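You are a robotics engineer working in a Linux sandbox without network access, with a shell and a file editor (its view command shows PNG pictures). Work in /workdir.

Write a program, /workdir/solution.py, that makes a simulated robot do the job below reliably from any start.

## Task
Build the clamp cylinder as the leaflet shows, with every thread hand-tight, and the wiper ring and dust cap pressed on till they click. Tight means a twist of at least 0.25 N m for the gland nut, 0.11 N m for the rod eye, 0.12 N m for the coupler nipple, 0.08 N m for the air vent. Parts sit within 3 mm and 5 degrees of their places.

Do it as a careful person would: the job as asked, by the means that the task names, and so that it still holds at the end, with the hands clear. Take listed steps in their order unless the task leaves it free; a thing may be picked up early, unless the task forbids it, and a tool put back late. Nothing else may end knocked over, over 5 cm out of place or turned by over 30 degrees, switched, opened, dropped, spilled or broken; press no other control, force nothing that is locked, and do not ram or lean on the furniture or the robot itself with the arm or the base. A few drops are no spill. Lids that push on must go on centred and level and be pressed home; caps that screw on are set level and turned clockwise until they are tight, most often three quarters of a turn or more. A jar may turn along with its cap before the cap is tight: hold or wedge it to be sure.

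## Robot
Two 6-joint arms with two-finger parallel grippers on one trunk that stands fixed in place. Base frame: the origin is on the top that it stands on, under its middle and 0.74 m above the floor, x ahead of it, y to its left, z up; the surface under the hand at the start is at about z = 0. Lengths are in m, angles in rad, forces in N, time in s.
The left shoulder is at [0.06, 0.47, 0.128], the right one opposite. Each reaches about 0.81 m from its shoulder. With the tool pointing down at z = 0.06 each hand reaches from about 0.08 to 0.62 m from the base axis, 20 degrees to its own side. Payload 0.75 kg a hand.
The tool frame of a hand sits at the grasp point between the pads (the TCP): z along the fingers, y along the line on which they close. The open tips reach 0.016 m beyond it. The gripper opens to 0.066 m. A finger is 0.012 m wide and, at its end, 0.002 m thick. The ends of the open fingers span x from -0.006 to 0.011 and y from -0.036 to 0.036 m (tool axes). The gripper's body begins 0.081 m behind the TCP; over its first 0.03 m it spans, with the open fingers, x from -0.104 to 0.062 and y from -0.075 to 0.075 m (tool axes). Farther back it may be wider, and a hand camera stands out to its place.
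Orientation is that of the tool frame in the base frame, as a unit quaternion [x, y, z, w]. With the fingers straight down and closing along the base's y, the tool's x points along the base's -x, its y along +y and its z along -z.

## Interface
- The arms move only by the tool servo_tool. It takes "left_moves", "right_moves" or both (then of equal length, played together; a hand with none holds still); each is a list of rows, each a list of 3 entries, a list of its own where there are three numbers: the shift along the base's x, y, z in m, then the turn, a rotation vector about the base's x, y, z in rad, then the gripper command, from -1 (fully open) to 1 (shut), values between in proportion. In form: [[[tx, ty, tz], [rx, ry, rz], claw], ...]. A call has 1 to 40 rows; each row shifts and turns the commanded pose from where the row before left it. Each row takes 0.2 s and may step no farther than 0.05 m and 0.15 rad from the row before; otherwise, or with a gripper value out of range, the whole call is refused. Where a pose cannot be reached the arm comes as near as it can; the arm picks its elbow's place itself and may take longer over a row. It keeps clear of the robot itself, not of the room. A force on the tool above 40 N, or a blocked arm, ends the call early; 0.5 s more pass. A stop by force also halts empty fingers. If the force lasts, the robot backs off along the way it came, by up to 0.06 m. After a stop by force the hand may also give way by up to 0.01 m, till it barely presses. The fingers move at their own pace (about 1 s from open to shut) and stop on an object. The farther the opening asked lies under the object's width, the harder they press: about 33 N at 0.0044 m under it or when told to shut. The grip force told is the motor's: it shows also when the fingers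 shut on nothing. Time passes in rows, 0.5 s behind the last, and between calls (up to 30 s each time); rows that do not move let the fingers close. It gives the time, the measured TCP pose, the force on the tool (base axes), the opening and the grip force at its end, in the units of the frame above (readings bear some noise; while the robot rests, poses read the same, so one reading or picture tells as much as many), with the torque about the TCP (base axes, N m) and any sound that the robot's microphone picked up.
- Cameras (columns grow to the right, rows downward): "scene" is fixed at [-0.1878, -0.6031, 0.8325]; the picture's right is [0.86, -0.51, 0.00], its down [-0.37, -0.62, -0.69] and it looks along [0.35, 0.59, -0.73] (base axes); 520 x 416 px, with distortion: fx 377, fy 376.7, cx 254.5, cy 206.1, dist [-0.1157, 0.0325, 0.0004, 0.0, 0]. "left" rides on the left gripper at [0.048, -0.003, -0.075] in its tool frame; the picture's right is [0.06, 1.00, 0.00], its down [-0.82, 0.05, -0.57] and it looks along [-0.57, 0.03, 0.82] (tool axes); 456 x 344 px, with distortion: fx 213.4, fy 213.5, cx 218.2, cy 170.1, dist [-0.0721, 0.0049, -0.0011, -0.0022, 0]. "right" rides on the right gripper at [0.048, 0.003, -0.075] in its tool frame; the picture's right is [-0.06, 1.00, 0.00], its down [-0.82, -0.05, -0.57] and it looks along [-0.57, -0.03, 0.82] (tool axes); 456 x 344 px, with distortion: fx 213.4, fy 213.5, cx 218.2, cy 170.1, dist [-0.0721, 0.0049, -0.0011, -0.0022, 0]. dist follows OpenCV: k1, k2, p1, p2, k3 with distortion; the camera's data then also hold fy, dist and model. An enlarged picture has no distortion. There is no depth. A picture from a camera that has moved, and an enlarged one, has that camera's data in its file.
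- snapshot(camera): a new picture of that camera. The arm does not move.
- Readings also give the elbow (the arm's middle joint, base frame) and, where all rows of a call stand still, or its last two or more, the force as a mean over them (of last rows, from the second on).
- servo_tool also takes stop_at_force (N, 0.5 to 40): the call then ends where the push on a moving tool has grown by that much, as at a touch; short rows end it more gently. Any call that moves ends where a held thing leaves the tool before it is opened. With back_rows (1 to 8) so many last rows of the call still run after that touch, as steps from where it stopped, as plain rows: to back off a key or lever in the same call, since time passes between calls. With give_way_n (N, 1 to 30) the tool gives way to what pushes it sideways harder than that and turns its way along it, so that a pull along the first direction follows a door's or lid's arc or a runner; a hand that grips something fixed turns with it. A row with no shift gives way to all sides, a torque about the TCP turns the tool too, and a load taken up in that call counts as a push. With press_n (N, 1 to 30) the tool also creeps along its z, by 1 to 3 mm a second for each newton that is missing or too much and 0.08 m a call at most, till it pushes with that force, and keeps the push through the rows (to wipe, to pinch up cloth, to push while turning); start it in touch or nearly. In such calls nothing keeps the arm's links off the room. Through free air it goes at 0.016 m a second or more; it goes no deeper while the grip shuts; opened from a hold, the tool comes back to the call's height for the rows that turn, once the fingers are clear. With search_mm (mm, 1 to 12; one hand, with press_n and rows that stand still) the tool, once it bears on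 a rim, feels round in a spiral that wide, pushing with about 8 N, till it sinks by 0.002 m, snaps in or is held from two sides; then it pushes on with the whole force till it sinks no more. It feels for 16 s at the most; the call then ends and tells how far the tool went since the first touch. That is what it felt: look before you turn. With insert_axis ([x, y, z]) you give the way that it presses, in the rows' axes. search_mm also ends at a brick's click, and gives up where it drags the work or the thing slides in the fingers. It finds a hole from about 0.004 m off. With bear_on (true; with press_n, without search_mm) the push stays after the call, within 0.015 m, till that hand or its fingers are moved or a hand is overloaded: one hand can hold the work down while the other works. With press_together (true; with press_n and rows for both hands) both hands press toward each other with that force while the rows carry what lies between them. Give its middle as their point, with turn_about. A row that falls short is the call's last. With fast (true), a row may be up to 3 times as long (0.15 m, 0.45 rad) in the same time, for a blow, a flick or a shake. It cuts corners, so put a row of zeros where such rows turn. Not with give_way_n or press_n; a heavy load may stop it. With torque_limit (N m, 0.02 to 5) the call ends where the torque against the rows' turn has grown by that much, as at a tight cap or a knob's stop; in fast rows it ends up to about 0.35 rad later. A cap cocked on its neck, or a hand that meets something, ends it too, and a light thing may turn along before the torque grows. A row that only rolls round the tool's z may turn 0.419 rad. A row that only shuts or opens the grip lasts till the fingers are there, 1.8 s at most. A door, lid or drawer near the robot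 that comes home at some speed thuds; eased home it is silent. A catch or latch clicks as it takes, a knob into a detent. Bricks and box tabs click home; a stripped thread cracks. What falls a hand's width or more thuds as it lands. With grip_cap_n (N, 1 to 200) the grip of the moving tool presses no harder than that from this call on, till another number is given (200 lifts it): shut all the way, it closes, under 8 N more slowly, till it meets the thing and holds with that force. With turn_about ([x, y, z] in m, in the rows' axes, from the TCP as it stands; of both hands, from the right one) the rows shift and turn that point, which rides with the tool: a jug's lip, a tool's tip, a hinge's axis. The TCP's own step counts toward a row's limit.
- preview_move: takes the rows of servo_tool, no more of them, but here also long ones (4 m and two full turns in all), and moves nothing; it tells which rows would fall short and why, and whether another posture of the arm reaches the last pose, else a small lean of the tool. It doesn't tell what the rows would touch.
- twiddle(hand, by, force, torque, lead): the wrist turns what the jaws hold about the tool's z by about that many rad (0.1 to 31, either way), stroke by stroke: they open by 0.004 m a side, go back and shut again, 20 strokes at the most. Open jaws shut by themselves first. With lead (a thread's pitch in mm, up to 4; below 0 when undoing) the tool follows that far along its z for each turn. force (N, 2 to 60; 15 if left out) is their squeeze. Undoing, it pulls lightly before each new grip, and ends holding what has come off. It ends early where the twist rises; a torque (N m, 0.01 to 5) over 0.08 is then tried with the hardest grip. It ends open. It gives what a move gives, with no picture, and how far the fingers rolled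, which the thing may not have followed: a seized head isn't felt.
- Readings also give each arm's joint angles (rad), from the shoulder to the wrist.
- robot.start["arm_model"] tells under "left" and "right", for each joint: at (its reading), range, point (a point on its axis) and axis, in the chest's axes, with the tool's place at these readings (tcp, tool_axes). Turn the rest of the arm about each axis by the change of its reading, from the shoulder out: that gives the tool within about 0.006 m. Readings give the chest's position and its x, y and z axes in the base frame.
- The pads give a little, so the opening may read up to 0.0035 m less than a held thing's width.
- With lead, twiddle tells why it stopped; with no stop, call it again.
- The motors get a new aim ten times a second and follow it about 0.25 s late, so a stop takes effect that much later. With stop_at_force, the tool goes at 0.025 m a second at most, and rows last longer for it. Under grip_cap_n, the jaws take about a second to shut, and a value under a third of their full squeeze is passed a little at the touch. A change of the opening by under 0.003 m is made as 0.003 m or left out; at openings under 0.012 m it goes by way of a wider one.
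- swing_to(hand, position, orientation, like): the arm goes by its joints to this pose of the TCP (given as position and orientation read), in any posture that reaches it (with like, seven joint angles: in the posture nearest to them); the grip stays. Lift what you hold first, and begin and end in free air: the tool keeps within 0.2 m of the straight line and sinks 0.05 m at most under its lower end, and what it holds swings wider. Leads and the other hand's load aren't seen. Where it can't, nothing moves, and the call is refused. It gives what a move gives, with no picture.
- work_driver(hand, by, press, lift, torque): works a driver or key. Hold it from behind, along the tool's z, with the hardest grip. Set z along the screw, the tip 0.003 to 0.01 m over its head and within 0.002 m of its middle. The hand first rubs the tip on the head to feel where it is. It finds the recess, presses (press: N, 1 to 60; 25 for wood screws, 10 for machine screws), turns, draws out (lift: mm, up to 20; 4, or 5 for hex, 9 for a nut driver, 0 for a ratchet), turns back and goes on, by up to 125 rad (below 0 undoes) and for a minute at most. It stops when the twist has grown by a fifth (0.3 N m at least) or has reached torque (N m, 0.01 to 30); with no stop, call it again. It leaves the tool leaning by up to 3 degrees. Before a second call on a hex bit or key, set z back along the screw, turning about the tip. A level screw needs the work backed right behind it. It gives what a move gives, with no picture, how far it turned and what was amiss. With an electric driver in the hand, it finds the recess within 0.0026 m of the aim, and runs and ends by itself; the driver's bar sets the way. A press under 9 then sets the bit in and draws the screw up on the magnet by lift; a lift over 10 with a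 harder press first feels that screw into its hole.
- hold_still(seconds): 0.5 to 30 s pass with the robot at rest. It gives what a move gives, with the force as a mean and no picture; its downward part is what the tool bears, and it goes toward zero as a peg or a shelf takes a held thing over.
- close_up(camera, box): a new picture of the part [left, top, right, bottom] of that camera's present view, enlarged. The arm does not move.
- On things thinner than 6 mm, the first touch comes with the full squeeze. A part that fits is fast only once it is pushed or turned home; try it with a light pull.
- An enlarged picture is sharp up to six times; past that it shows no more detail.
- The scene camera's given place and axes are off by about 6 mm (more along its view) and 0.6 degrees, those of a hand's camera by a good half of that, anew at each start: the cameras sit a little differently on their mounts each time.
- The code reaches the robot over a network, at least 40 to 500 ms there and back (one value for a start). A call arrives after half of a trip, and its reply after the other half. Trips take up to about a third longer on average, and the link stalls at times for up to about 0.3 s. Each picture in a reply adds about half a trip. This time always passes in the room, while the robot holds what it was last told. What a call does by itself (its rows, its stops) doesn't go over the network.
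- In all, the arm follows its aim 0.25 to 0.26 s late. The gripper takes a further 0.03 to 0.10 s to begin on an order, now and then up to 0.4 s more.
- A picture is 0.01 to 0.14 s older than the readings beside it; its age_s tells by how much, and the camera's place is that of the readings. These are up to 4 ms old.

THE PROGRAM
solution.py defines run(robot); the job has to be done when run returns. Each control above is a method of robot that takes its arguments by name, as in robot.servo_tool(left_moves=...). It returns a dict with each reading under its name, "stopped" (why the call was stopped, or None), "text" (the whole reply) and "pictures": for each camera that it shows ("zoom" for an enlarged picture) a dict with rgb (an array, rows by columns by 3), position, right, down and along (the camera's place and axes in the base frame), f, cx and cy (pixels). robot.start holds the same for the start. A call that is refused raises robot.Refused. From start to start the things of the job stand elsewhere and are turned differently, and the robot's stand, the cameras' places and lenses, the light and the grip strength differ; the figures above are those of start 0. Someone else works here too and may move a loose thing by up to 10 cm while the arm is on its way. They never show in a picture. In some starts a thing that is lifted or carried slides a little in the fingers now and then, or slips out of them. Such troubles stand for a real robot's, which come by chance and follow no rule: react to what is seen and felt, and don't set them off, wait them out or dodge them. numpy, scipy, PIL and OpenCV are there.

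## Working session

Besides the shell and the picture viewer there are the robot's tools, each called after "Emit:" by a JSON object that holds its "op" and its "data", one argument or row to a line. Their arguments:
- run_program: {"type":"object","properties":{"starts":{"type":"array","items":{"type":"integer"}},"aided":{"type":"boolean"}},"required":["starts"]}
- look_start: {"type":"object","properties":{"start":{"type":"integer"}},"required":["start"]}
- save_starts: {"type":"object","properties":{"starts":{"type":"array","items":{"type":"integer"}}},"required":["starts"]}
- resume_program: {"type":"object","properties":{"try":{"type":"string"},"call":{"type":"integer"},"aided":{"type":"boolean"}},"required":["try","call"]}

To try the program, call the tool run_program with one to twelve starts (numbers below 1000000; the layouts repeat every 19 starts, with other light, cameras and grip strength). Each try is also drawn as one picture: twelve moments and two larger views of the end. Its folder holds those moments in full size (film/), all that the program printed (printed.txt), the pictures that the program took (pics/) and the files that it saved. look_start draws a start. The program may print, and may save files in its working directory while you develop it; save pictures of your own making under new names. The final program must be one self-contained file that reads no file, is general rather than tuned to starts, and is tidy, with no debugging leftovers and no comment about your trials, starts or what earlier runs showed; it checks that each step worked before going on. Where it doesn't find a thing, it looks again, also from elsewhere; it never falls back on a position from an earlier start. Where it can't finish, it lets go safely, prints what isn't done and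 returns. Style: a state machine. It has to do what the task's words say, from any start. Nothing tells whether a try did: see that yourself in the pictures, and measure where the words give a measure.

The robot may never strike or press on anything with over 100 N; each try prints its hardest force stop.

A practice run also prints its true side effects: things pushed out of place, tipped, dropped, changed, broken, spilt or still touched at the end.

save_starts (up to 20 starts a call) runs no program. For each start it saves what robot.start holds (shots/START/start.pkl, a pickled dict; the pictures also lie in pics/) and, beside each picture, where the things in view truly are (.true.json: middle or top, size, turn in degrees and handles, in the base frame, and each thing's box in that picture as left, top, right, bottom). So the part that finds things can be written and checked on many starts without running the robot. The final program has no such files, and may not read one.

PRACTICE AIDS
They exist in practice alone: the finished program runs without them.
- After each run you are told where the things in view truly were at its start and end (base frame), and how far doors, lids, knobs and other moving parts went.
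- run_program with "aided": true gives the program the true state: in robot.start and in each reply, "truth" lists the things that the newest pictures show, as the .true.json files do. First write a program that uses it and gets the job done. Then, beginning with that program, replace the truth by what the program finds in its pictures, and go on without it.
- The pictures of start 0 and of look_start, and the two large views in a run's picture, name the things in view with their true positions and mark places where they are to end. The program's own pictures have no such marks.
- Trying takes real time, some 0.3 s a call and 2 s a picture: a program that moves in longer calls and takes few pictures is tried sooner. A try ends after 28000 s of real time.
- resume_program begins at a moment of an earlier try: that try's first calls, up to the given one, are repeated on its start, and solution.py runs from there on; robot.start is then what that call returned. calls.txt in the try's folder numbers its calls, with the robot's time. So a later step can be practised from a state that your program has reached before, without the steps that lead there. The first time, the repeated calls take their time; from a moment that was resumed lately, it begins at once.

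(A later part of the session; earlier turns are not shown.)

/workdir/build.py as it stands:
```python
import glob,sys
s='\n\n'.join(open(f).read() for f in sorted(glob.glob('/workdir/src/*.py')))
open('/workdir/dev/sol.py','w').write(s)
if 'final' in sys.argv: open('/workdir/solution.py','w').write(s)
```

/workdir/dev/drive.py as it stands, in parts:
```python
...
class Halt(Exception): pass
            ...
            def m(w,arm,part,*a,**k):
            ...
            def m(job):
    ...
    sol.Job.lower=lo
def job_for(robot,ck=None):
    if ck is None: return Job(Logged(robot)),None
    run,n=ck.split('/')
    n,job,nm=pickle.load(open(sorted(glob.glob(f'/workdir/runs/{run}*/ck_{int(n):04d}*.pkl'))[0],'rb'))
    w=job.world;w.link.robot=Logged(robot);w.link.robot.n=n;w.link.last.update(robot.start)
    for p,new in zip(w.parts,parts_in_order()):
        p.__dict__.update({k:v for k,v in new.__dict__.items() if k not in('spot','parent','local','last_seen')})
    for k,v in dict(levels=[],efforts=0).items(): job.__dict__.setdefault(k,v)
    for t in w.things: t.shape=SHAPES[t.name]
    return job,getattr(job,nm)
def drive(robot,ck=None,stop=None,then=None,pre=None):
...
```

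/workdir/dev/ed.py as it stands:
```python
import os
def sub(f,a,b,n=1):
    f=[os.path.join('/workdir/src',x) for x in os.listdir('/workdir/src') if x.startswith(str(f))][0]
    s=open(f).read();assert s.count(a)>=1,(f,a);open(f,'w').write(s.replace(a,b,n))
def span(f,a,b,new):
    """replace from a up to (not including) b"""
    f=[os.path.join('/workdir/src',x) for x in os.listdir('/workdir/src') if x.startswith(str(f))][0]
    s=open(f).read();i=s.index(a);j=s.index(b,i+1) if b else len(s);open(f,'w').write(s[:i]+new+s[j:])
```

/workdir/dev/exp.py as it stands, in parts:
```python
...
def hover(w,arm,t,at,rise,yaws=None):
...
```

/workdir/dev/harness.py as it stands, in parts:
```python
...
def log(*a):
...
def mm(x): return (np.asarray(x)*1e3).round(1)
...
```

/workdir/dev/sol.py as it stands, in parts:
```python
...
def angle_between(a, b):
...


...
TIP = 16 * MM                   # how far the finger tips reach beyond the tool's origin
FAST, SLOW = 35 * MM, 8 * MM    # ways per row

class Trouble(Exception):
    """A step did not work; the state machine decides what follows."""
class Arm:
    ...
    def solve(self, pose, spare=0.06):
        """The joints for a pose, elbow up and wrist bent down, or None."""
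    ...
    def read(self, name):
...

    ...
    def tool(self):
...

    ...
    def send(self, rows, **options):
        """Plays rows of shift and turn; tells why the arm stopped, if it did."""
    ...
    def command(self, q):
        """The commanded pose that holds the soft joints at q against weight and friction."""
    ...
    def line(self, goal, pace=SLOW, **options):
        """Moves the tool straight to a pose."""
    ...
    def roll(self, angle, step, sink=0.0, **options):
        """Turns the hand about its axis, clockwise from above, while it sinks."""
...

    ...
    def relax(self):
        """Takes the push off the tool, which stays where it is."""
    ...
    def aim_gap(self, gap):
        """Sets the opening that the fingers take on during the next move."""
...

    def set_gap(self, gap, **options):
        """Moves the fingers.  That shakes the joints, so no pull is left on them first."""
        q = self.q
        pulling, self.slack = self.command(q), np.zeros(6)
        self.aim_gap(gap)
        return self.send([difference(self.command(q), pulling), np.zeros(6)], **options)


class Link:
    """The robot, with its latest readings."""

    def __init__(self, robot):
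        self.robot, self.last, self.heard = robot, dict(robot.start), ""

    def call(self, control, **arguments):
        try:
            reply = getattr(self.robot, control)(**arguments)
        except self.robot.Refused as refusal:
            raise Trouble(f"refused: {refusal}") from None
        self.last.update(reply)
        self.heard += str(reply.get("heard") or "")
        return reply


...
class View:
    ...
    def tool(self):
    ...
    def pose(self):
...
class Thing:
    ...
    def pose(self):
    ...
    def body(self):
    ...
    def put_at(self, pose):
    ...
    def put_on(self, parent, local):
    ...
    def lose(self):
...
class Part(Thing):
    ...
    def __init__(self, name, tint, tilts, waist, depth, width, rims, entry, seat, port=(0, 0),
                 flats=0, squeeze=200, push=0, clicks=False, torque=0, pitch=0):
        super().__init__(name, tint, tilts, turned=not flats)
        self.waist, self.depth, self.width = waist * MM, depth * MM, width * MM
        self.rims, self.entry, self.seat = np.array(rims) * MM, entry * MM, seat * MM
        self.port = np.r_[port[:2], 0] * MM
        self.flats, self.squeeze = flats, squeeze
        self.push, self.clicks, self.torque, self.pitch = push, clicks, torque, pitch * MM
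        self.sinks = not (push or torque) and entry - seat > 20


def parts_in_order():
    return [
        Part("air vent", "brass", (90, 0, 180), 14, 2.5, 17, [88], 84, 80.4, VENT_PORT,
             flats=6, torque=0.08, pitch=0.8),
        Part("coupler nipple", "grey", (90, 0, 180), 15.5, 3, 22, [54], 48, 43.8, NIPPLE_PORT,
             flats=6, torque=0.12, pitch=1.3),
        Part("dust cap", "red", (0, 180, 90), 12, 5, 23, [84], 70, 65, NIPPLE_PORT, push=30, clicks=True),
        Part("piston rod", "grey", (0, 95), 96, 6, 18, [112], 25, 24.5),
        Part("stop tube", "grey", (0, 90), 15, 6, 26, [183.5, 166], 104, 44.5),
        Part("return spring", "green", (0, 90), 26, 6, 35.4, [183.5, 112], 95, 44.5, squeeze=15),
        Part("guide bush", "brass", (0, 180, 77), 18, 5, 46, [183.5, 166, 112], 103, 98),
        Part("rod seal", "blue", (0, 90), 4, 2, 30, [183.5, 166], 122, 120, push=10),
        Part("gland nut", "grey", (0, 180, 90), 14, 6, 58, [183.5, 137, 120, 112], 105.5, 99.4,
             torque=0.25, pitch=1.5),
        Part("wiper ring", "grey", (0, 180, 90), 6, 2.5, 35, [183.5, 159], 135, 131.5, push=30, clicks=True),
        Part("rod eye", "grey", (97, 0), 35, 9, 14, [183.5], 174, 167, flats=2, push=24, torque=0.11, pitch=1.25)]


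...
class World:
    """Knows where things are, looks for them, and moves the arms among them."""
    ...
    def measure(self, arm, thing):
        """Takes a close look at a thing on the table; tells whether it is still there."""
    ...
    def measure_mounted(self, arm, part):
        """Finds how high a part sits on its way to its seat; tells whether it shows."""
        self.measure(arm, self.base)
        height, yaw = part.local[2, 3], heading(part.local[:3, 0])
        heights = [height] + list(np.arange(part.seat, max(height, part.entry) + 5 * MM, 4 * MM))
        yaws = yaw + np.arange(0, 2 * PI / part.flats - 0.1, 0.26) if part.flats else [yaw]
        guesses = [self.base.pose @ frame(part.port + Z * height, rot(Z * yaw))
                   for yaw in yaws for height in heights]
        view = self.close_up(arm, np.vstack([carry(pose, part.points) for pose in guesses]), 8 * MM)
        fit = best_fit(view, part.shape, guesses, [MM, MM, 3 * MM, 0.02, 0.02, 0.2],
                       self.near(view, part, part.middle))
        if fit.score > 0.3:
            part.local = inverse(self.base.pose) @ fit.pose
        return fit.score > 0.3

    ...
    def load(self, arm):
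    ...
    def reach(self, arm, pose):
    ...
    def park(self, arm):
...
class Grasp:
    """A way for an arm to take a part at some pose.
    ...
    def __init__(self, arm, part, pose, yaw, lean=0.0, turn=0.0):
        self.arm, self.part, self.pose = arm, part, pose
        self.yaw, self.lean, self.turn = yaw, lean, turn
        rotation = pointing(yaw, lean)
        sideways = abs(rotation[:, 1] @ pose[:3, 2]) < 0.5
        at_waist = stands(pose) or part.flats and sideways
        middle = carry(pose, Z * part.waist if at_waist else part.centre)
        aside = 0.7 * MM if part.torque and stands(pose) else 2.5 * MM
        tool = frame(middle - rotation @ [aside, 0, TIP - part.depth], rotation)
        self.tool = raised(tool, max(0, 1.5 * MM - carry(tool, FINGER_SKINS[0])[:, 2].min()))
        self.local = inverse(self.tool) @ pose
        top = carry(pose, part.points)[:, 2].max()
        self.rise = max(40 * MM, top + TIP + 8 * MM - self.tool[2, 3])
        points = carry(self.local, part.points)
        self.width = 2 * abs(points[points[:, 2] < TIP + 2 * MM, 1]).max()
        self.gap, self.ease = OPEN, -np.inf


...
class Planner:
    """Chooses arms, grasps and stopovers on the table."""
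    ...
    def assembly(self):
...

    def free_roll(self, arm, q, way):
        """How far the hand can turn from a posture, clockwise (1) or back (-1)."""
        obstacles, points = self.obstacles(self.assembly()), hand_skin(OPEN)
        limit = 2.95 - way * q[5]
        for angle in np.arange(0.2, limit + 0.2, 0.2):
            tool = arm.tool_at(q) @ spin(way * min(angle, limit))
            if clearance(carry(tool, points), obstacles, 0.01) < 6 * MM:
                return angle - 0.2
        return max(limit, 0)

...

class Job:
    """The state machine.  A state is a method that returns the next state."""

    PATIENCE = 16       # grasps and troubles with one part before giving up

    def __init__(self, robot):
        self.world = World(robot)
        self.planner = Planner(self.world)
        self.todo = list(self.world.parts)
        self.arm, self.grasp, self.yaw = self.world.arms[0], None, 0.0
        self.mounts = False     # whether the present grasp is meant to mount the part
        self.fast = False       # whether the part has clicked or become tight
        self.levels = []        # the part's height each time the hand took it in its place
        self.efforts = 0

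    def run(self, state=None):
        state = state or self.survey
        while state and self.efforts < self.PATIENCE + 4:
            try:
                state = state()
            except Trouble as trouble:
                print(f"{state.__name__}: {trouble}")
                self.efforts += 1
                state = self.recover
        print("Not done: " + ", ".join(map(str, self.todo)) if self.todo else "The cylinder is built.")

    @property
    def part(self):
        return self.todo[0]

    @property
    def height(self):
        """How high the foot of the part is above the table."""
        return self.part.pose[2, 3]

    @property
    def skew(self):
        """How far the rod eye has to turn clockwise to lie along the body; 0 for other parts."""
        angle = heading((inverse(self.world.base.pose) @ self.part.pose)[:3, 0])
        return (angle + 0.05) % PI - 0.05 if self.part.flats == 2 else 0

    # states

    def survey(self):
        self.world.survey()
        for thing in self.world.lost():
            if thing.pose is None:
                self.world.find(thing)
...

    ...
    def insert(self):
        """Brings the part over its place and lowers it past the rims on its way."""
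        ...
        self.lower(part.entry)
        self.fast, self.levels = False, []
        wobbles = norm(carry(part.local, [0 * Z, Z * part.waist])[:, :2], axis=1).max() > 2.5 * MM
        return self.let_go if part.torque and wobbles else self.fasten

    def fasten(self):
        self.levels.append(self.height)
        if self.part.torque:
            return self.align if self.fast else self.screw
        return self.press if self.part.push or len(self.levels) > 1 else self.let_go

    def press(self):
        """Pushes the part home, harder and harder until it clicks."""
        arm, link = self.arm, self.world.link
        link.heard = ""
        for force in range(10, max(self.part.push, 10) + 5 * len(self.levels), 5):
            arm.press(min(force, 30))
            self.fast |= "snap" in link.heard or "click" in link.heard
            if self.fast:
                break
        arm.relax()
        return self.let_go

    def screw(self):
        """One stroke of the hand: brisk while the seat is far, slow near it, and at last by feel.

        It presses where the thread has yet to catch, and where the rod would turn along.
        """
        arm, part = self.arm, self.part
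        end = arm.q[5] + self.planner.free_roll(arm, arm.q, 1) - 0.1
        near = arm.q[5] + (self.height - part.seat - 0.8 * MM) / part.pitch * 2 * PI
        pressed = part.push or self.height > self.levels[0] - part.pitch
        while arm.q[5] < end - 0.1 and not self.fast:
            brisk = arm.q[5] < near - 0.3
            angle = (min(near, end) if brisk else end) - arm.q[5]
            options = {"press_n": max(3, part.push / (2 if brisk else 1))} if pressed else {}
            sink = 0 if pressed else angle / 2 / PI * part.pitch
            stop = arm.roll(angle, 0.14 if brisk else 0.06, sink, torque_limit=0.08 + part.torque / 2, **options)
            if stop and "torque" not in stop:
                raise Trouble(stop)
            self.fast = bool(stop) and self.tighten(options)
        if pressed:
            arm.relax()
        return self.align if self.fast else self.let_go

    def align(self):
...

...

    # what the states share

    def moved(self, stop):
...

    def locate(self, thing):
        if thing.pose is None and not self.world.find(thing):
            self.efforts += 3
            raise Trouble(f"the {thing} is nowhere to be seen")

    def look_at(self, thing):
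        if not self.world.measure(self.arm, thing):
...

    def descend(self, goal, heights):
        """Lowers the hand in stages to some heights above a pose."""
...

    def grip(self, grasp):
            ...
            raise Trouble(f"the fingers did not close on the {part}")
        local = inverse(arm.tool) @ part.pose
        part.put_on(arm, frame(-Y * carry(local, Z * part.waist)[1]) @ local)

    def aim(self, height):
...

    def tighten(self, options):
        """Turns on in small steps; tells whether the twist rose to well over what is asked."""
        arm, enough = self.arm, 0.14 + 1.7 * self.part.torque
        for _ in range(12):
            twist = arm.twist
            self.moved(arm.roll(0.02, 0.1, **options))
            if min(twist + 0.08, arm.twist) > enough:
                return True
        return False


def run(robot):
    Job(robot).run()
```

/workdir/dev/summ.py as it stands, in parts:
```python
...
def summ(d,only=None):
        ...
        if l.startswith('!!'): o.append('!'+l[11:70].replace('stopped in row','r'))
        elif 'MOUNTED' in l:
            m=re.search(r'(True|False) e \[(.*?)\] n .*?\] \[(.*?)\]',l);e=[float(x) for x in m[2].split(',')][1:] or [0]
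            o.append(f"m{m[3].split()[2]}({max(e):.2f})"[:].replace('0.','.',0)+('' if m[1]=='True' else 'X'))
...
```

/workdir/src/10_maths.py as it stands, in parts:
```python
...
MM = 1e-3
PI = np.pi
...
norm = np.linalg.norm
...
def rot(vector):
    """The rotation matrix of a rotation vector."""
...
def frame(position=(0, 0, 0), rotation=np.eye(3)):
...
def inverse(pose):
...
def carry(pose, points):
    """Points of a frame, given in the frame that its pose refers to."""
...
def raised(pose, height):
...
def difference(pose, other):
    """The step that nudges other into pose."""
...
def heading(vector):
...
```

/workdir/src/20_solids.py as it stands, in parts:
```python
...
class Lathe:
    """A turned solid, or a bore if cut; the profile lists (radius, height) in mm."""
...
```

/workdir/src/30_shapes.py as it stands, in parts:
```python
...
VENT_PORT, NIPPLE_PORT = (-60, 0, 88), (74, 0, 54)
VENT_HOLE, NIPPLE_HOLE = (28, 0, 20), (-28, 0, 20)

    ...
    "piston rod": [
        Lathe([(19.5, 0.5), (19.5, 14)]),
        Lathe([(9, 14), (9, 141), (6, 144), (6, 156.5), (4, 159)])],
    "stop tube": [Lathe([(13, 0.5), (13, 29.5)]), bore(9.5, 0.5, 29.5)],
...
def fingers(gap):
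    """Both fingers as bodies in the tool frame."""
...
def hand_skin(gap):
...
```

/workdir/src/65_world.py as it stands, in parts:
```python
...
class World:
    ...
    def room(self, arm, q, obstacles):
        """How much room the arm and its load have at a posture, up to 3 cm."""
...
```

```bash
cd /workdir/dev; python3 - <<'E'
from ed import *
sub(30,'''        Lathe([(19.5, 0.5), (19.5, 14)]),
        Lathe([(9, 14), (9, 141), (6, 144), (6, 156.5), (4, 159)])],''','''        Lathe([(19.5, 0.5), (19.5, 18)]),
        Lathe([(9, 18), (9, 142.6), (6, 145), (6, 157), (4, 159)])],''')
sub(60,'''[88], 84, 80.4, VENT_PORT''','''[88], 84, 79.7, VENT_PORT''')
sub(60,'''[54], 48, 43.8, NIPPLE_PORT''','''[54], 48, 43.2, NIPPLE_PORT''')
sub(60,'''[183.5, 159], 135, 131.5,''','''[183.5, 159], 135, 131,''')
sub(60,'''35, 9, 14, [183.5], 174, 167,''','''35, 9, 16, [183.5], 175.5, 170.3,''')
span(40,'    def set_gap(','class Link','''    def set_gap(self, gap, **options):
        """Moves the fingers.  That shakes the joints, so no pull is left on them first."""
        q, before = self.q, self.gap
        pulling, self.slack = self.command(q), np.zeros(6)
        self.aim_gap(gap)
        self.send([difference(self.command(q), pulling), np.zeros(6)], **options)
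        while abs(self.gap - gap) > 4 * MM and abs(self.gap - before) > MM and self.read("grip_force") < 8:
            before = self.gap
            self.send(np.zeros((1, 6)))


''')
span(80,'class Job:','    # states','''class Job:
    """The state machine.  A state is a method that returns the next state."""

    PATIENCE = 20       # grasps and troubles with one part before giving up

    def __init__(self, robot):
        self.world = World(robot)
        self.planner = Planner(self.world)
        self.todo = list(self.world.parts)
        self.arm, self.grasp, self.yaw = self.world.arms[0], None, 0.0
        self.mounts = False     # whether the present grasp is meant to mount the part
        self.levels = []        # the part's height each time the hand had it in its place
        self.fast = False       # whether the part has clicked or become tight
        self.efforts = 0

    def run(self, state=None):
        state = state or self.survey
        while state:
            try:
                state = state()
            except Trouble as trouble:
                print(f"{state.__name__}: {trouble}")
                self.efforts += 1
                state = self.recover if self.efforts < self.PATIENCE + 4 else \\
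                    None if state == self.stop else self.stop
        print("Not done: " + ", ".join(map(str, self.todo)) if self.todo else "The cylinder is built.")

    @property
    def part(self):
        return self.todo[0]

    @property
    def height(self):
        """How high the foot of the part is above the table."""
        return self.part.pose[2, 3]

    @property
    def skew(self):
        """How far the rod eye has to turn clockwise to lie along the body; 0 for other parts."""
        angle = heading((inverse(self.world.base.pose) @ self.part.pose)[:3, 0])
        return (angle + 0.05) % PI - 0.05 if self.part.flats == 2 else 0

''')
sub(80,'''        self.efforts += 1
        self.locate(self.world.base)
''','''        self.efforts += 1
        self.fast, self.levels = False, []
        self.locate(self.world.base)
''')
sub(80,'''        self.fast, self.levels = False, []
        wobbles =''','''        self.levels = [self.height]
        wobbles =''')
span(80,'    def fasten(self)','    # what the states share','''    def fasten(self):
        if self.part.torque:
            return self.align if self.fast else self.screw
        return self.press if self.part.push or len(self.levels) > 1 else self.let_go

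    def press(self):
        """Pushes the part home, harder and harder until it clicks."""
        arm, link = self.arm, self.world.link
        link.heard = ""
        for force in range(10, max(self.part.push, 10) + 5 * len(self.levels), 5):
            arm.press(min(force, 30), **({"search_mm": 4} if self.part.sinks else {}))
            self.fast |= "snap" in link.heard or "click" in link.heard
            if self.fast:
                break
        arm.relax()
        return self.let_go

    def screw(self):
        """One stroke of the hand: brisk while the seat is far, slow near it, and at last by feel.

        It presses where the thread has yet to catch, and where the rod would turn along.
        """
        arm, part = self.arm, self.part
        start, stop = arm.q[5], None
        end = start + self.planner.free_roll(arm, arm.q, 1) - 0.15
        near = start + (self.height - part.seat - 1.2 * MM) / part.pitch * 2 * PI
        pressed = part.push or self.height > self.levels[0] - part.pitch
        while arm.q[5] < end - 0.1 and not stop:
            brisk = arm.q[5] < near - 0.3
            angle = (min(near, end) if brisk else end) - arm.q[5]
            options = {"press_n": max(3, part.push / (2 if brisk else 1))} if pressed else {}
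            sink = 0 if pressed else angle / 2 / PI * part.pitch
            stop = arm.roll(angle, 0.14 if brisk else 0.06, sink, torque_limit=0.08 + part.torque / 2, **options)
        self.efforts += (arm.q[5] - start) / 2 / PI * part.pitch / (1.5 * MM)
        if stop and "torque" not in stop:
            raise Trouble(stop)
        if stop:
            self.fast = self.tighten({"press_n": part.push} if part.push else {})
        if pressed:
            arm.relax()
        return self.align if self.fast else self.let_go

    def align(self):
        """Turns the eye, and the rod with it, on until it lies along the body."""
        angle = min(self.skew, self.planner.free_roll(self.arm, self.arm.q, 1))
        if angle > 0.02:
            self.moved(self.arm.roll(angle, 0.1))
        return self.let_go

    def let_go(self):
        arm, part, base = self.arm, self.part, self.world.base
        part.put_on(base, frame(part.port + Z * self.height, (inverse(base.pose) @ part.pose)[:3, :3]))
        base.put_at(base.pose)      # a new spot, since it may have slid
        self.yaw = heading(-arm.tool[:3, 0])
        arm.set_gap(part.width + (16 if part.flats else 8) * MM)
        self.moved(arm.lift(25 * MM))
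        return self.check

    def check(self):
        """Looks whether the part is home.  If it may not be, the hand first turns back for a new grip."""
        world, arm, part = self.world, self.arm, self.part
        self.locate(world.base)
        self.yaw = self.planner.seated(arm, part, self.yaw, part.torque and (not self.fast or self.skew > 0.05)).yaw
        self.hover(self.planner.seated(arm, part, self.yaw))
        self.look_at(world.base)
        if not world.measure_mounted(arm, part):
            if not part.sinks:
                part.lose()
                raise Trouble(f"the {part} is not in its place")
            part.local = frame(Z * part.seat)
        if self.height > part.seat + (15 if part.sinks else 2.5) * MM:
            self.fast = False
        elif self.skew < 0.05 and (self.fast or not (part.torque or part.clicks)):
            self.todo.pop(0)
            self.efforts = self.planner.carries = 0
            return self.choose
        self.efforts += 0.25 if part.torque else 2
        return self.regrip if self.efforts < self.PATIENCE else self.stop

    def regrip(self):
        """Takes the part anew where it sits."""
        self.grip(self.planner.seated(self.arm, self.part, self.yaw))
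        self.levels.append(self.height)
        return self.fasten

    def recover(self):
        """Frees the hand after a trouble and sees what has become of the part."""
        world, arm = self.world, self.arm
        part = world.load(arm)
        if part and self.levels:
            return self.let_go
        if part and world.base.pose is not None:
            x, y, z = carry(inverse(world.base.pose), part.pose[:3, 3]) - part.port
            if np.hypot(x, y) < 5 * MM and z < (part.rims[0] if arm.gap < 5 * MM else part.entry + 2 * MM):
                self.levels = [self.height]
                return self.let_go
            if np.hypot(x, y) < 15 * MM and arm.gap > 5 * MM:
                self.moved(arm.lift(max(part.rims[0] - z, 0) + 5 * MM))
        if part and arm.gap > 5 * MM:
            self.moved(arm.lift(15 * MM))
            return self.insert if self.mounts and self.efforts % 4 and self.efforts < self.PATIENCE \\
                else self.set_down
        if part:
            part.lose()
        arm.set_gap(arm.gap + 16 * MM * (arm.claw > 0))
        self.moved(arm.lift(30 * MM))
        return self.check if self.todo and self.part.parent is world.base else self.choose

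    def stop(self):
        """Puts down what the hand still holds, and takes the hand clear."""
        arm, part = self.arm, self.world.load(self.arm)
        if part:
            arm.line(raised(arm.tool, -carry(part.pose, part.points)[:, 2].min()), stop_at_force=12)
            part.put_at(part.pose)
            arm.set_gap(OPEN)
            arm.lift(50 * MM)
        self.world.park(arm)

''')
span(80,'    def descend(self','    def descend(self, goal','') if 0 else None
sub(80,'''    def descend(self, goal''','''    def hover(self, grasp):
        """Brings the hand over a grasp, by a mere turn if it is there already."""
        arm, goal = self.arm, raised(grasp.tool, 25 * MM)
        q = arm.solve(grasp.tool, 0)
        if q is None or norm((arm.tool - goal)[:3, 3]) > 15 * MM:
            self.world.reach(arm, goal)
        elif abs(q[5] - arm.q[5]) > 0.1:
            self.moved(arm.roll(q[5] - arm.q[5], 0.4))

    def descend(self, goal''')
sub(80,'''        local = inverse(arm.tool) @ part.pose
        part.put_on(arm, frame(-Y * carry(local, Z * part.waist)[1]) @ local)
''','''        local = inverse(arm.tool) @ part.pose
        part.put_on(arm, frame(-Y * np.mean(part.between_pads(local))) @ local)
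''')
span(80,'    def tighten(','def run(robot)','''    def tighten(self, options):
        """Turns on in small steps, to well over the twist asked or until the fingers slip; tells if it is tight."""
        arm, asked, twists = self.arm, self.part.torque, [0.0]
        while len(twists) < 14 and min(twists[-2:]) + 0.08 < 1.7 * asked + 0.14 or twists[-1] < 1.7 * asked + 0.14:
            if len(twists) >= 14:
                break
            self.moved(arm.roll(0.02, 0.1, **options))
            twists.append(arm.twist)
        return np.convolve(twists, [0.5, 0.5]).max() > 1.2 * asked + 0.13


''')
span(80,'    def tighten(','def run(robot)','''    def tighten(self, options):
        """Turns on in small steps, to well over the twist asked if the fingers hold; tells if it is tight."""
        arm, asked, twists = self.arm, self.part.torque, [0.0]
        for _ in range(13):
            self.moved(arm.roll(0.02, 0.1, **options))
            twists.append(arm.twist)
            if min(twists[-2] + 0.08, twists[-1]) > 1.7 * asked + WRIST_FRICTION + 0.04:
                break
        return np.convolve(twists, [0.5, 0.5]).max() > 1.3 * asked + WRIST_FRICTION


''')
sub(40,'''FAST, SLOW =''','''WRIST_FRICTION = 0.1            # the part of a twist reading that never reaches the fingers
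FAST, SLOW =''')
sub(60,'''        self.sinks = not (push or torque) and entry - seat > 20
''','''        self.sinks = not (push or torque) and entry - seat > 20

    def between_pads(self, local):
        """From where to where it reaches across the jaws, given its pose in the tool frame."""
        points = carry(local, self.points)
        across = points[points[:, 2] < max(TIP + 2 * MM, points[:, 2].min() + MM), 1]
        return across.min(), across.max()
''')
sub(70,'''        points = carry(self.local, part.points)
        self.width = 2 * abs(points[points[:, 2] < TIP + 2 * MM, 1]).max()
''','''        self.width = 2 * np.abs(part.between_pads(self.local)).max()
''')
sub(70,'''    def free_roll(self''','''    def seated(self, arm, part, yaw, back=False):
        """The grasp of a part in its place, at about some yaw or as far back from it as the hand can turn."""
        step, place = 2 * PI / (part.flats or 60), part.pose[:3, 3]
        yaw += (heading(part.pose[:3, 0]) - yaw + step / 2) % step - step / 2
        lift = max(0, BARREL_TOP + MM + part.depth - part.waist - place[2]) * part.sinks
        grasp = Grasp(arm, part, frame(place + Z * lift, rot(Z * yaw)), yaw)
        q = arm.solve(grasp.tool, 0)
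        if q is None:
            return self.seated(arm, part, yaw + step, back)
        return self.seated(arm, part, yaw + self.free_roll(arm, q, -1) // step * step) if back else grasp

    def free_roll(self''')
sub(30,'VENT_HOLE, NIPPLE_HOLE =','BARREL_TOP = 112 * MM\nVENT_HOLE, NIPPLE_HOLE =')
sub(65,'''        self.measure(arm, self.base)
        height, yaw''','''        height, yaw''')
E
grep -n "def pointing" -A6 ../src/10_maths.py; grep -n "def spin" -A3 ../src/10_maths.py;  grep -n "def wrap" -A3 ../src/10_maths.py
```

```text
91:def pointing(yaw, tilt=0.0):
92-    """Fingers down, the camera looking along yaw; tilt swings them that way."""
93-    return rot(Z * yaw) @ rot(-Y * tilt) @ np.diag([-1.0, 1.0, -1.0])
94-
95-
96-def grid(*axes):
97-    return np.stack(np.meshgrid(*axes, indexing="ij"), -1).reshape(-1, len(axes))
43:def spin(angle):
44-    return frame(rotation=rot(Z * angle))
45-
46-
74:def wrap(angle):
75-    return (angle + PI) % (2 * PI) - PI
76-
77-
```

```bash
cd /workdir/dev; python3 - <<'E'
from ed import *
span(70,'    def seated(self','    def free_roll(self','''    def seated(self, arm, part, turning=False):
        """The grasp of a part in its place that is nearest at hand, or that can turn it farthest."""
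        obstacles, place, count = self.obstacles(self.assembly()), part.pose[:3, 3], part.flats or 24
        place = place + Z * part.sinks * max(0, BARREL_TOP + MM + part.depth - part.waist - place[2])
        options = []
        for yaw in heading(part.pose[:3, 0]) + np.arange(count) * 2 * PI / count:
            grasp = Grasp(arm, part, frame(place, rot(Z * yaw)), yaw)
            q = arm.solve(grasp.tool)
            if q is not None and arm.room(q, hand_skin(part.width + 16 * MM), obstacles) > 0:
                options.append((self.free_roll(arm, q, 1) if turning else -abs(q[5] - arm.q[5]), yaw, grasp))
        if not options:
            raise Trouble(f"the {part} is out of reach in its place")
        return max(options)[2]

''')
span(80,'    def hover(self','    def descend(self','''    def hover(self, grasp):
        """Brings the hand over a grasp, by a mere turn where that will do."""
        arm, goal = self.arm, raised(grasp.tool, 30 * MM)
        angle = arm.solve(grasp.tool)[5] - arm.q[5]
        if norm((arm.tool - goal)[:3, 3]) > 15 * MM or abs(angle) > 0.2 + self.planner.free_roll(arm, arm.q, np.sign(angle)):
            self.world.reach(arm, goal)
        elif abs(angle) > 0.15:
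            self.moved(arm.roll(angle, 0.4))

''')
sub(80,'''        self.yaw = heading(-arm.tool[:3, 0])
        arm.set_gap(part.width + (16 if part.flats else 8) * MM)
        self.moved(arm.lift(25 * MM))''','''        arm.set_gap(part.width + (16 if part.flats else 8) * MM)
        self.moved(arm.lift(30 * MM))''')
span(80,'        self.yaw = self.planner.seated(','        self.look_at(world.base)\n        if not world.measure_mounted','''        self.hover(self.planner.seated(arm, part, part.torque and (not self.fast or self.skew > 0.05)))
''')
sub(80,'''        self.grip(self.planner.seated(self.arm, self.part, self.yaw))
''','''        grasp = self.planner.seated(self.arm, self.part)
        self.hover(grasp)
        self.grip(grasp)
''')
E
cat ../solution.py; grep -n "def measure(" -A12 ../src/65_world.py | head -5
```

```text
import sys; sys.path.insert(0,'/workdir/dev')
from drive import *
def run(robot):
    drive(robot)
136:    def measure(self, arm, thing):
137-        """Takes a close look at a thing on the table; tells whether it is still there."""
138-        view = self.close_up(arm, carry(thing.pose, thing.points), 8 * MM)
139-        fit = match(view, thing, [thing.pose], 6 * MM / view.pixel_size(thing.middle),
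140-                    self.spread(arm), self.near(view, thing, thing.middle))
```

```bash
cd /workdir/dev; python3 - <<'E'
from ed import *
span(80,'''        self.look_at(world.base)
        if not world.measure_mounted''','        if self.height > part.seat + (15','''        base_shows = world.measure(arm, world.base)
        if not world.measure_mounted(arm, part):
            missing = part if base_shows else world.base
            if missing is not part or not (part.sinks and self.levels):
                missing.lose()
                raise Trouble(f"the {missing} is not in its place")
            part.local = frame(Z * part.seat)
''')
sub(80,'''            self.efforts += 3
''','''            self.efforts += 3
            if thing is self.part:      # it may have fallen into its place
                thing.put_on(self.world.base, frame(thing.port + Z * thing.entry))
''')
s=open('drive.py').read()
s=s.replace("def job_for(","""def undo_test():
    t0=sol.Job.tighten;done=set()
    def t(j,options):
        r=t0(j,options);a=j.arm
        if r and j.part.name not in done:
            done.add(j.part.name);q0=a.q[5];T=[]
            while a.q[5]>q0-.16 and len(T)<30:
                a.roll(-.0125,.1,**options);T.append(f'{a.twist:.2f}@{(a.q[5]-q0)*1e3:.0f}')
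            log('UNDO',j.part,' '.join(T));a.roll(.08,.05,**options);r=t0(j,options)
        return r
    sol.Job.tighten=t
def job_for(""")
open('drive.py','w').write(s)
s=open('summ.py').read()
s=s.replace("        elif 'MOUNTED' in l:","        elif l.startswith('UNDO'): o.append('UNDO')\n        elif 'MOUNTED' in l:").replace("[float(x) for x in m[2].split(',')][1:] or [0]","[float(x) for x in m[2].split(',')] or [0]")
open('summ.py','w').write(s)
E
cd ..; python3 build.py; cat > solution.py <<'E'
import sys; sys.path.insert(0,'/workdir/dev')
from drive import *
def run(robot):
    undo_test()
    drive(robot)
E
python3 -c "import sys;sys.path.insert(0,'dev');import drive"
```

```text
(no output)
```

Emit:
{"op": "run_program", "data": {
  "starts": [4,10,3,9]
}}

```text
start 4: the program ran to its end; ended at 1357 s after 901 calls; force stops 1, the hardest at 40 N; side effects: none; picture: runs/043_start4/film.png
truly, at the start (base frame, m): cylinder body middle [0.048, 0.177, 0.056], turned -81.0 degrees; piston rod middle [0.307, 0.1, 0.08], turned -133.0 degrees; stop tube middle [0.226, 0.18, 0.015], turned -12.0 degrees; return spring middle [0.244, 0.312, 0.027], turned 4.0 degrees; guide bush middle [0.148, 0.28, 0.011], turned 10.0 degrees; rod seal middle [0.185, -0.028, 0.004], turned 64.0 degrees; coupler nipple middle [0.194, -0.444, 0.011], turned -144.0 degrees; air vent middle [0.233, -0.074, 0.009], turned -91.0 degrees; dust cap middle [0.324, -0.259, 0.011], turned -84.0 degrees; gland nut middle [0.273, -0.002, 0.02], turned -167.0 degrees; wiper ring middle [0.388, -0.315, 0.006], turned -151.0 degrees; rod eye middle [0.13, -0.345, 0.011], turned -103.0 degrees; leaflet middle [0.484, 0.212, 0.133], turned -86.0 degrees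; fitting holder middle [0.1, -0.225, 0.01], turned -90.0 degrees
truly, at the end (base frame, m): cylinder body middle [0.05, 0.182, 0.056], turned -81.0 degrees; piston rod middle [0.049, 0.193, 0.104], turned 41.0 degrees; stop tube middle [0.049, 0.193, 0.059], turned 160.0 degrees; return spring middle [0.048, 0.194, 0.071], turned 161.0 degrees; guide bush middle [0.049, 0.194, 0.109], turned -18.0 degrees; coupler nipple middle [0.06, 0.121, 0.063], turned -44.0 degrees; air vent middle [0.039, 0.253, 0.095], turned -59.0 degrees; dust cap middle [0.06, 0.121, 0.076], turned -53.0 degrees; gland nut middle [0.049, 0.194, 0.119], turned -40.0 degrees; wiper ring middle [0.049, 0.194, 0.139], turned -120.0 degrees; rod eye middle [0.049, 0.193, 0.195], turned -79.0 degrees; leaflet middle [0.484, 0.212, 0.133], turned -86.0 degrees; fitting holder middle [0.1, -0.225, 0.01], turned -90.0 degrees
screw: stopped in row 12 (left hand): the force on the tool passed its limit at 40 N (the readings are from after the stop); the commanded pose is now the measured one
The cylinder is built.

start 10: the program ran to its end; ended at 158 s after 81 calls; force stops 0; side effects: none; picture: runs/043_start10/film.png
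truly, at the start (base frame, m): cylinder body middle [0.217, 0.006, 0.056], turned -89.0 degrees; piston rod middle [0.222, 0.146, 0.08], turned 176.0 degrees; stop tube middle [0.087, 0.164, 0.015], turned 129.0 degrees; return spring middle [0.172, 0.371, 0.027], turned 107.0 degrees; guide bush middle [0.299, -0.049, 0.011], turned 89.0 degrees; rod seal middle [0.121, -0.048, 0.004], turned 141.0 degrees; coupler nipple middle [0.096, -0.103, 0.011], turned 107.0 degrees; air vent middle [0.273, -0.387, 0.009], turned 112.0 degrees; dust cap middle [0.317, -0.176, 0.011], turned -98.0 degrees; gland nut middle [0.13, -0.338, 0.02], turned 80.0 degrees; wiper ring middle [0.226, -0.198, 0.006], turned 82.0 degrees; rod eye middle [0.233, -0.125, 0.011], turned -57.0 degrees; leaflet middle [0.453, 0.107, 0.133], turned -95.0 degrees; fitting holder middle [0.1, -0.225, 0.01], turned -90.0 degrees
truly, at the end (base frame, m): cylinder body middle [0.217, 0.006, 0.056], turned -89.0 degrees; piston rod middle [0.222, 0.146, 0.08], turned 176.0 degrees; stop tube middle [0.087, 0.164, 0.015], turned 129.0 degrees; return spring middle [0.172, 0.371, 0.027], turned 107.0 degrees; guide bush middle [0.299, -0.049, 0.011], turned 89.0 degrees; rod seal middle [0.121, -0.048, 0.004], turned 141.0 degrees; coupler nipple middle [0.096, -0.103, 0.011], turned 107.0 degrees; air vent middle [0.273, -0.387, 0.009], turned 112.0 degrees; dust cap middle [0.317, -0.176, 0.011], turned -98.0 degrees; gland nut middle [0.13, -0.338, 0.02], turned 80.0 degrees; wiper ring middle [0.226, -0.198, 0.006], turned 82.0 degrees; rod eye middle [0.233, -0.125, 0.011], turned -57.0 degrees; fitting holder middle [0.1, -0.225, 0.01], turned -90.0 degrees; leaflet middle [0.453, 0.107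, 0.133], turned -95.0 degrees
choose: no way to take the air vent
choose: no way to take the air vent
choose: no way to take the air vent
choose: no way to take the air vent
choose: no way to take the air vent
choose: no way to take the air vent
choose: no way to take the air vent
choose: no way to take the air vent
choose: no way to take the air vent
choose: no way to take the air vent
Not done: air vent, coupler nipple, dust cap, piston rod, stop tube, return spring, guide bush, rod seal, gland nut, wiper ring, rod eye

start 3: the program ran to its end; ended at 1089 s after 606 calls; force stops 0; side effects: none; picture: runs/043_start3/film.png
truly, at the start (base frame, m): cylinder body middle [0.12, 0.099, 0.056], turned 79.0 degrees; piston rod middle [0.248, 0.113, 0.08], turned -116.0 degrees; stop tube middle [0.254, 0.195, 0.015], turned 157.0 degrees; return spring middle [0.199, 0.318, 0.027], turned 142.0 degrees; guide bush middle [0.286, 0.46, 0.011], turned 23.0 degrees; rod seal middle [0.097, 0.33, 0.004], turned 89.0 degrees; coupler nipple middle [0.11, -0.309, 0.011], turned -35.0 degrees; air vent middle [0.252, 0.038, 0.009], turned 62.0 degrees; dust cap middle [0.226, -0.218, 0.011], turned 9.0 degrees; gland nut middle [0.148, -0.065, 0.02], turned -61.0 degrees; wiper ring middle [0.263, -0.118, 0.006], turned 118.0 degrees; rod eye middle [-0.002, -0.296, 0.011], turned 94.0 degrees; leaflet middle [0.47, 0.273, 0.133], turned -89.0 degrees; fitting holder middle [0.1, -0.225, 0.01], turned -90.0 degrees
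truly, at the end (base frame, m): cylinder body middle [0.119, 0.097, 0.056], turned 78.0 degrees; piston rod middle [0.248, 0.113, 0.08], turned -116.0 degrees; stop tube middle [0.254, 0.195, 0.015], turned 157.0 degrees; return spring middle [0.199, 0.318, 0.027], turned 142.0 degrees; guide bush middle [0.286, 0.46, 0.011], turned 23.0 degrees; rod seal middle [0.097, 0.33, 0.004], turned 89.0 degrees; coupler nipple middle [0.132, 0.158, 0.063], turned -180.0 degrees; air vent middle [0.105, 0.027, 0.095], turned 90.0 degrees; dust cap middle [0.132, 0.158, 0.078], turned -25.0 degrees; gland nut middle [0.148, -0.065, 0.02], turned -61.0 degrees; wiper ring middle [0.263, -0.118, 0.006], turned 118.0 degrees; rod eye middle [-0.002, -0.296, 0.011], turned 94.0 degrees; leaflet middle [0.47, 0.273, 0.133], turned -89.0 degrees; fitting holder middle [0.1, -0.225, 0.01], turned -90.0 degrees
pick: the coupler nipple is not where it was
pick: the coupler nipple is not where it was
Not done: dust cap, piston rod, stop tube, return spring, guide bush, rod seal, gland nut, wiper ring, rod eye

start 9: the program ran to its end; ended at 1174 s after 574 calls; force stops 0; side effects: none; picture: runs/043_start9/film.png
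truly, at the start (base frame, m): cylinder body middle [0.252, 0.004, 0.056], turned 139.0 degrees; piston rod middle [0.253, 0.194, 0.08], turned -160.0 degrees; stop tube middle [0.31, 0.168, 0.015], turned -113.0 degrees; return spring middle [0.221, 0.441, 0.027], turned 87.0 degrees; guide bush middle [0.162, 0.14, 0.011], turned 156.0 degrees; rod seal middle [0.363, 0.127, 0.004], turned 114.0 degrees; coupler nipple middle [0.042, -0.081, 0.011], turned 0.0 degrees; air vent middle [0.163, -0.313, 0.009], turned -154.0 degrees; dust cap middle [0.267, -0.279, 0.011], turned 172.0 degrees; gland nut middle [0.317, -0.152, 0.02], turned -37.0 degrees; wiper ring middle [0.263, -0.367, 0.006], turned 65.0 degrees; rod eye middle [0.336, -0.276, 0.011], turned -19.0 degrees; leaflet middle [0.503, 0.3, 0.133], turned -90.0 degrees; fitting holder middle [0.1, -0.175, 0.01], turned -90.0 degrees
truly, at the end (base frame, m): cylinder body middle [0.252, 0.001, 0.056], turned 137.0 degrees; piston rod middle [0.253, 0.194, 0.08], turned -160.0 degrees; stop tube middle [0.31, 0.168, 0.015], turned -113.0 degrees; return spring middle [0.221, 0.441, 0.027], turned 87.0 degrees; guide bush middle [0.162, 0.14, 0.011], turned 156.0 degrees; rod seal middle [0.363, 0.127, 0.004], turned 114.0 degrees; coupler nipple middle [0.124, -0.033, 0.011], turned 90.0 degrees; air vent middle [0.304, -0.047, 0.095], turned 164.0 degrees; dust cap middle [0.267, -0.279, 0.011], turned 172.0 degrees; gland nut middle [0.317, -0.152, 0.02], turned -37.0 degrees; wiper ring middle [0.263, -0.367, 0.006], turned 65.0 degrees; rod eye middle [0.336, -0.276, 0.011], turned -19.0 degrees; leaflet middle [0.503, 0.3, 0.133], turned -90.0 degrees
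set_down: the coupler nipple is not where it was
Not done: coupler nipple, dust cap, piston rod, stop tube, return spring, guide bush, rod seal, gland nut, wiper ring, rod eye
```

```bash
cd /workdir; python3 dev/summ.py 043; grep -h UNDO runs/043*/dbg.txt
```

```text
043_start10
  vent @0 !choose no way to take the air vent REC !choose no way to take the air vent REC !choose no way to take the air vent REC !choose no way to take the air vent REC !choose no way to take the air vent REC !choose no way to take the air vent REC !choose no way to take the air vent REC !choose no way to take the air vent REC !choose no way to take the air vent REC !choose no way to take the air vent REC
043_start3
  vent @0 P D P I S m83.8(0.68) m83.(0.71) m82.1(0.73) m81.2(0.70) m80.3(0.77) m79.8(0.72) T 0.12 0.43 0.49 0.25 0.03 0.03 -0.08 -0.09 -0.21 -0.19 -0.21 -0.25 -0.23 -0.22 -0.24 -0.24 -0.27 -0.25 -0.28 UNDO 0.24 0.22 0.17 0.31 0.42 A m79.5(0.67)
  nipple @214 P D P !pick the coupler nipple is not where it was REC P !pick the coupler nipple is not where it was REC P D P I m48.4(0.66) m47.8(0.68) m47.(0.67) m46.4(0.67) m45.6(0.67) m44.8(0.65) m44.3(0.64) m43.6(0.65) T 0.17 0.49 0.6 0.34 0.19 0.06 -0.08 -0.13 -0.17 -0.26 -0.27 -0.29 -0.28 -0.27 -0.27 -0.29 -0.32 -0.27 -0.28 UNDO 0.22 0.3 0.27 0.41 A m43.2(0.64)
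  cap @402 P D P I m65.7(0.84) m65.9(0.84) m65.7(0.82) m65.7(0.84) m65.6(0.84) m65.7(0.84) m65.4(0.83) m65.5(0.84) snap? m65.8(0.84)
043_start4
  vent @0 P D P I m82.6(0.75) m81.7(0.71) m80.8(0.69) m80.1(0.70) T 0.38 0.44 0.19 -0.02 0.01 0.0 -0.09 -0.09 -0.17 -0.19 -0.23 -0.23 -0.22 -0.23 -0.25 -0.29 -0.26 UNDO 0.19 0.26 0.25 0.37 A m79.4(0.79)
  nipple @178 P oor D P D P I m48.2(0.71) m47.6(0.71) m47.(0.70) m46.4(0.68) m46.(0.69) m45.5(0.69) m45.2(0.70) m44.4(0.65) m44.2(0.67) m43.6(0.69) m43.3(0.66) T 0.2 0.23 0.23 0.26 0.27 0.28 0.34 0.33 0.3 0.32 0.32 0.34 0.45 0.19 -0.12 -0.19 -0.25 -0.29 -0.31 -0.33 -0.3 -0.29 -0.32 -0.32 -0.33 -0.31 -0.3 -0.28 -0.3 UNDO 0.35 0.26 0.3 0.32 0.36 A m43.(0.75)
  cap @394 P D P I snap20 m65.(0.81)
  rod @437 P I m24.4(0.75)
  tube @462 P I m43.5(0.64)
  spring @492 P I m51.9(0.53)
  bush @520 P I m97.8(0.79)
  seal @552 P I m120.6(0.87)
  nut @578 P I m104.3(0.79) m102.9(0.79) m101.6(0.81) m100.3(0.79) T 0.08 0.49 0.63 0.17 0.0 -0.16 -0.36 -0.36 -0.35 -0.23 -0.22 -0.2 -0.23 -0.22 -0.37 -0.5 -0.61 -0.65 -0.59 -0.55 UNDO 0.7 0.8 A m99.9(0.76)
  ring @676 P D P I snap10 m131.8(0.70)
  eye @721 P D P D P I m175.1(0.68) m174.5(0.68) m173.9(0.68) m173.2(0.69) m172.5(0.69) m171.5(0.70) !screw r 12 (left hand): the force on the tool  REC m170.7(0.65) T 0.09 0.27 0.32 0.3 0.26 0.26 0.26 0.3 0.29 0.36 0.19 -0.13 -0.24 -0.26 -0.26 -0.31 -0.29 -0.28 -0.31 -0.31 -0.23 -0.3 -0.32 -0.27 -0.28 -0.31 UNDO 0.25 0.28 0.27 0.28 0.28 0.33 A m170.8(0.69)
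  None @899
043_start9
  vent @0 P D P D P I m82.2(0.75) m81.3(0.73) m80.3(0.72) m79.5(0.71) T 0.36 0.48 0.01 -0.03 -0.08 -0.13 -0.17 -0.2 -0.2 -0.23 -0.21 -0.21 -0.2 -0.19 -0.21 -0.18 -0.25 UNDO 0.18 0.21 0.2 0.34 A m79.2(0.71)
  nipple @211 P D P D P D P D P D P D !set_down the coupler nipple is not where it was REC P D P D P D P D P D P D P D P D P D P D P D P D P D
UNDO air vent 0.25@0 0.03@-8 0.03@-17 -0.08@-28 -0.09@-43 -0.21@-54 -0.19@-63 -0.21@-71 -0.25@-80 -0.23@-96 -0.22@-113 -0.24@-117 -0.24@-129 -0.27@-143 -0.25@-157 -0.28@-167
UNDO coupler nipple 0.34@-2 0.19@-2 0.06@-2 -0.08@-18 -0.13@-21 -0.17@-33 -0.26@-44 -0.27@-61 -0.29@-72 -0.28@-87 -0.27@-98 -0.27@-114 -0.29@-120 -0.32@-140 -0.27@-143 -0.28@-161
UNDO air vent 0.19@2 -0.02@-11 0.01@-21 0.00@-33 -0.09@-46 -0.09@-56 -0.17@-70 -0.19@-73 -0.23@-94 -0.23@-96 -0.22@-107 -0.23@-122 -0.25@-135 -0.29@-143 -0.26@-164
UNDO coupler nipple 0.19@2 -0.12@-8 -0.19@-10 -0.25@-17 -0.29@-28 -0.31@-38 -0.33@-55 -0.30@-64 -0.29@-82 -0.32@-94 -0.32@-103 -0.33@-120 -0.31@-129 -0.30@-143 -0.28@-151 -0.30@-171
UNDO gland nut 0.17@2 0.00@2 -0.16@2 -0.36@-8 -0.36@-21 -0.35@-40 -0.23@-50 -0.22@-68 -0.20@-78 -0.23@-87 -0.22@-97 -0.37@-118 -0.50@-127 -0.61@-129 -0.65@-137 -0.59@-148 -0.55@-162
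UNDO rod eye 0.19@0 -0.13@0 -0.24@-5 -0.26@-21 -0.26@-35 -0.31@-45 -0.29@-57 -0.28@-70 -0.31@-82 -0.31@-87 -0.23@-108 -0.30@-111 -0.32@-127 -0.27@-138 -0.28@-150 -0.31@-162
UNDO air vent 0.01@0 -0.03@-7 -0.08@-17 -0.13@-24 -0.17@-40 -0.20@-50 -0.20@-63 -0.23@-73 -0.21@-84 -0.21@-97 -0.20@-110 -0.19@-125 -0.21@-139 -0.18@-150 -0.25@-162
```

View /workdir/runs/043_start4/film.png

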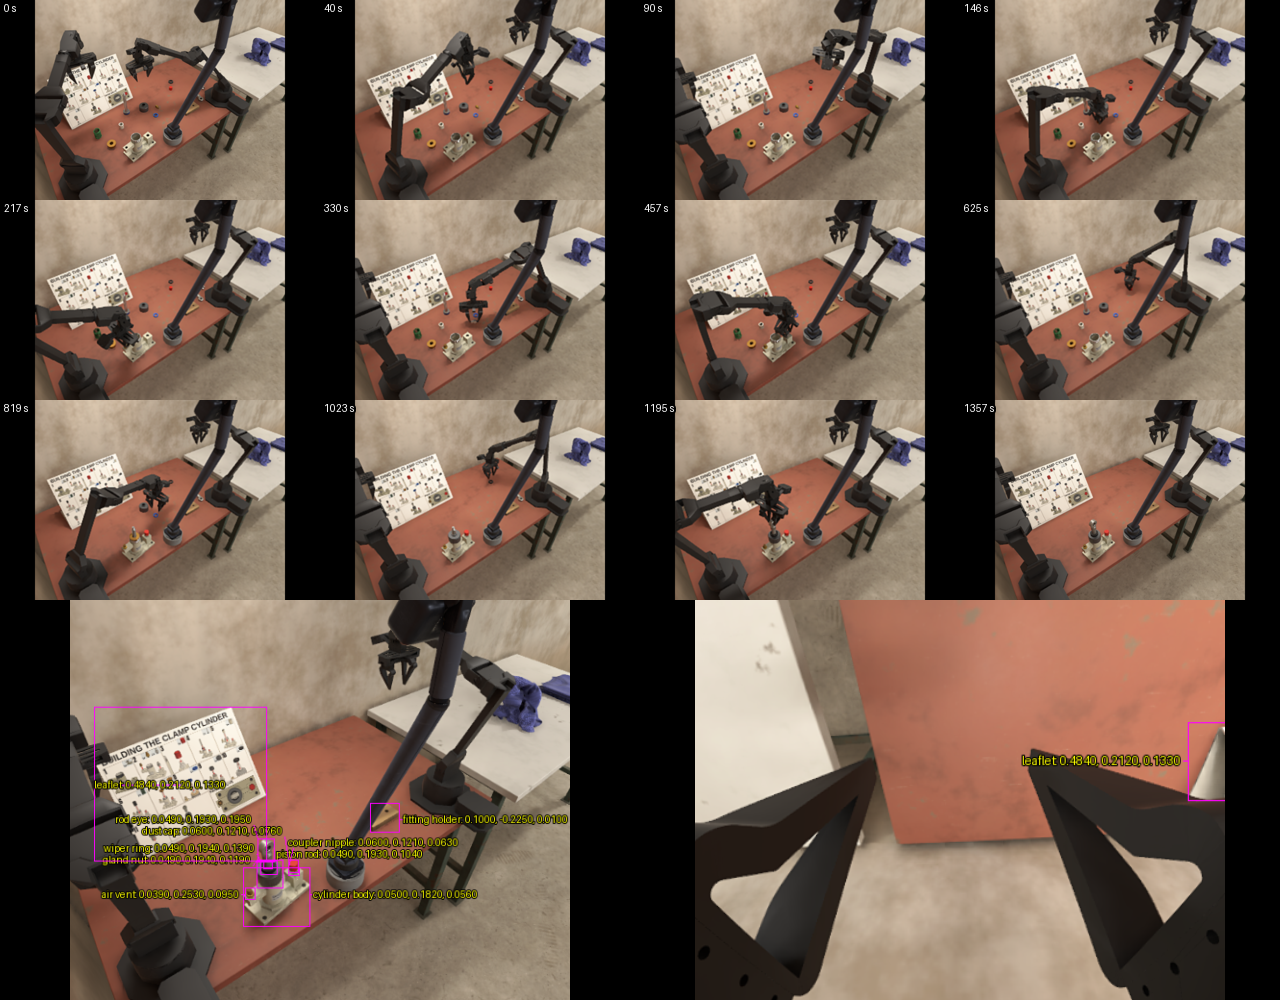

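```bash
cd /workdir; grep -a "zoom.*\(vent\|bush\)" runs/043_start10/dbg.txt | head -20; cd dev; cat > t24.py <<'E'
import pickle,glob,sys,numpy as np,sol
from sol import *
from harness import mm
def ck(p):
    n,job,nm=pickle.load(open(sorted(glob.glob(f'/workdir/runs/{p}*'))[0],'rb'));return job
def show(job):
    for t in job.world.things: print(t.name, None if t.pose is None else (mm(t.middle),round(np.degrees(heading(t.pose[:3,0]))),round(np.degrees(angle_between(t.pose[:3,2],Z)))))
    print('leaflet',mm(job.world.leaflet[:3,3]),np.degrees(heading(job.world.leaflet[:3,0])))
if __name__=='__main__': show(ck(sys.argv[1]))
E
python3 t24.py 043_start10/ck_
```

```text
   zoom 8 air vent q0.22 e0.09 n118 [280.  -95.3   7.5] 
   zoom 8 guide bush q0.81 e0.88 n176 [297.4 -76.5  19.4] [  6.3   8.4   8.4 -77.2  -3.3  -0.5]
   zoom 30 air vent q0.58 e0.45 n15 [308.8 -64.1   8.5] 
cylinder body (array([214.7,   6.7,  56.6]), -88, 0)
fitting holder (array([ 101.3, -226.1,   10. ]), -89, 0)
air vent (array([312. , -60.4,   8.5]), -179, 90)
coupler nipple (array([  95.8, -104.5,   11. ]), 108, 90)
dust cap (array([ 318.3, -173.7,   11.3]), -5, 0)
piston rod (array([217.3, 148.2,  79.8]), 40, 0)
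stop tube (array([ 81.1, 163.7,  15. ]), -5, 0)
return spring (array([163.1, 372.3,  26.5]), 6, 0)
guide bush (array([298. , -47.2,  11. ]), 16, 0)
rod seal (array([119.3, -48.8,   4. ]), 133, 0)
gland nut (array([ 132.9, -340.8,   19.5]), -25, 0)
wiper ring (array([ 227.9, -196.5,    6.1]), 25, 0)
rod eye (array([ 232.4, -123.6,   10.9]), -53, 97)
leaflet [452. 114.   0.] -94.0
```

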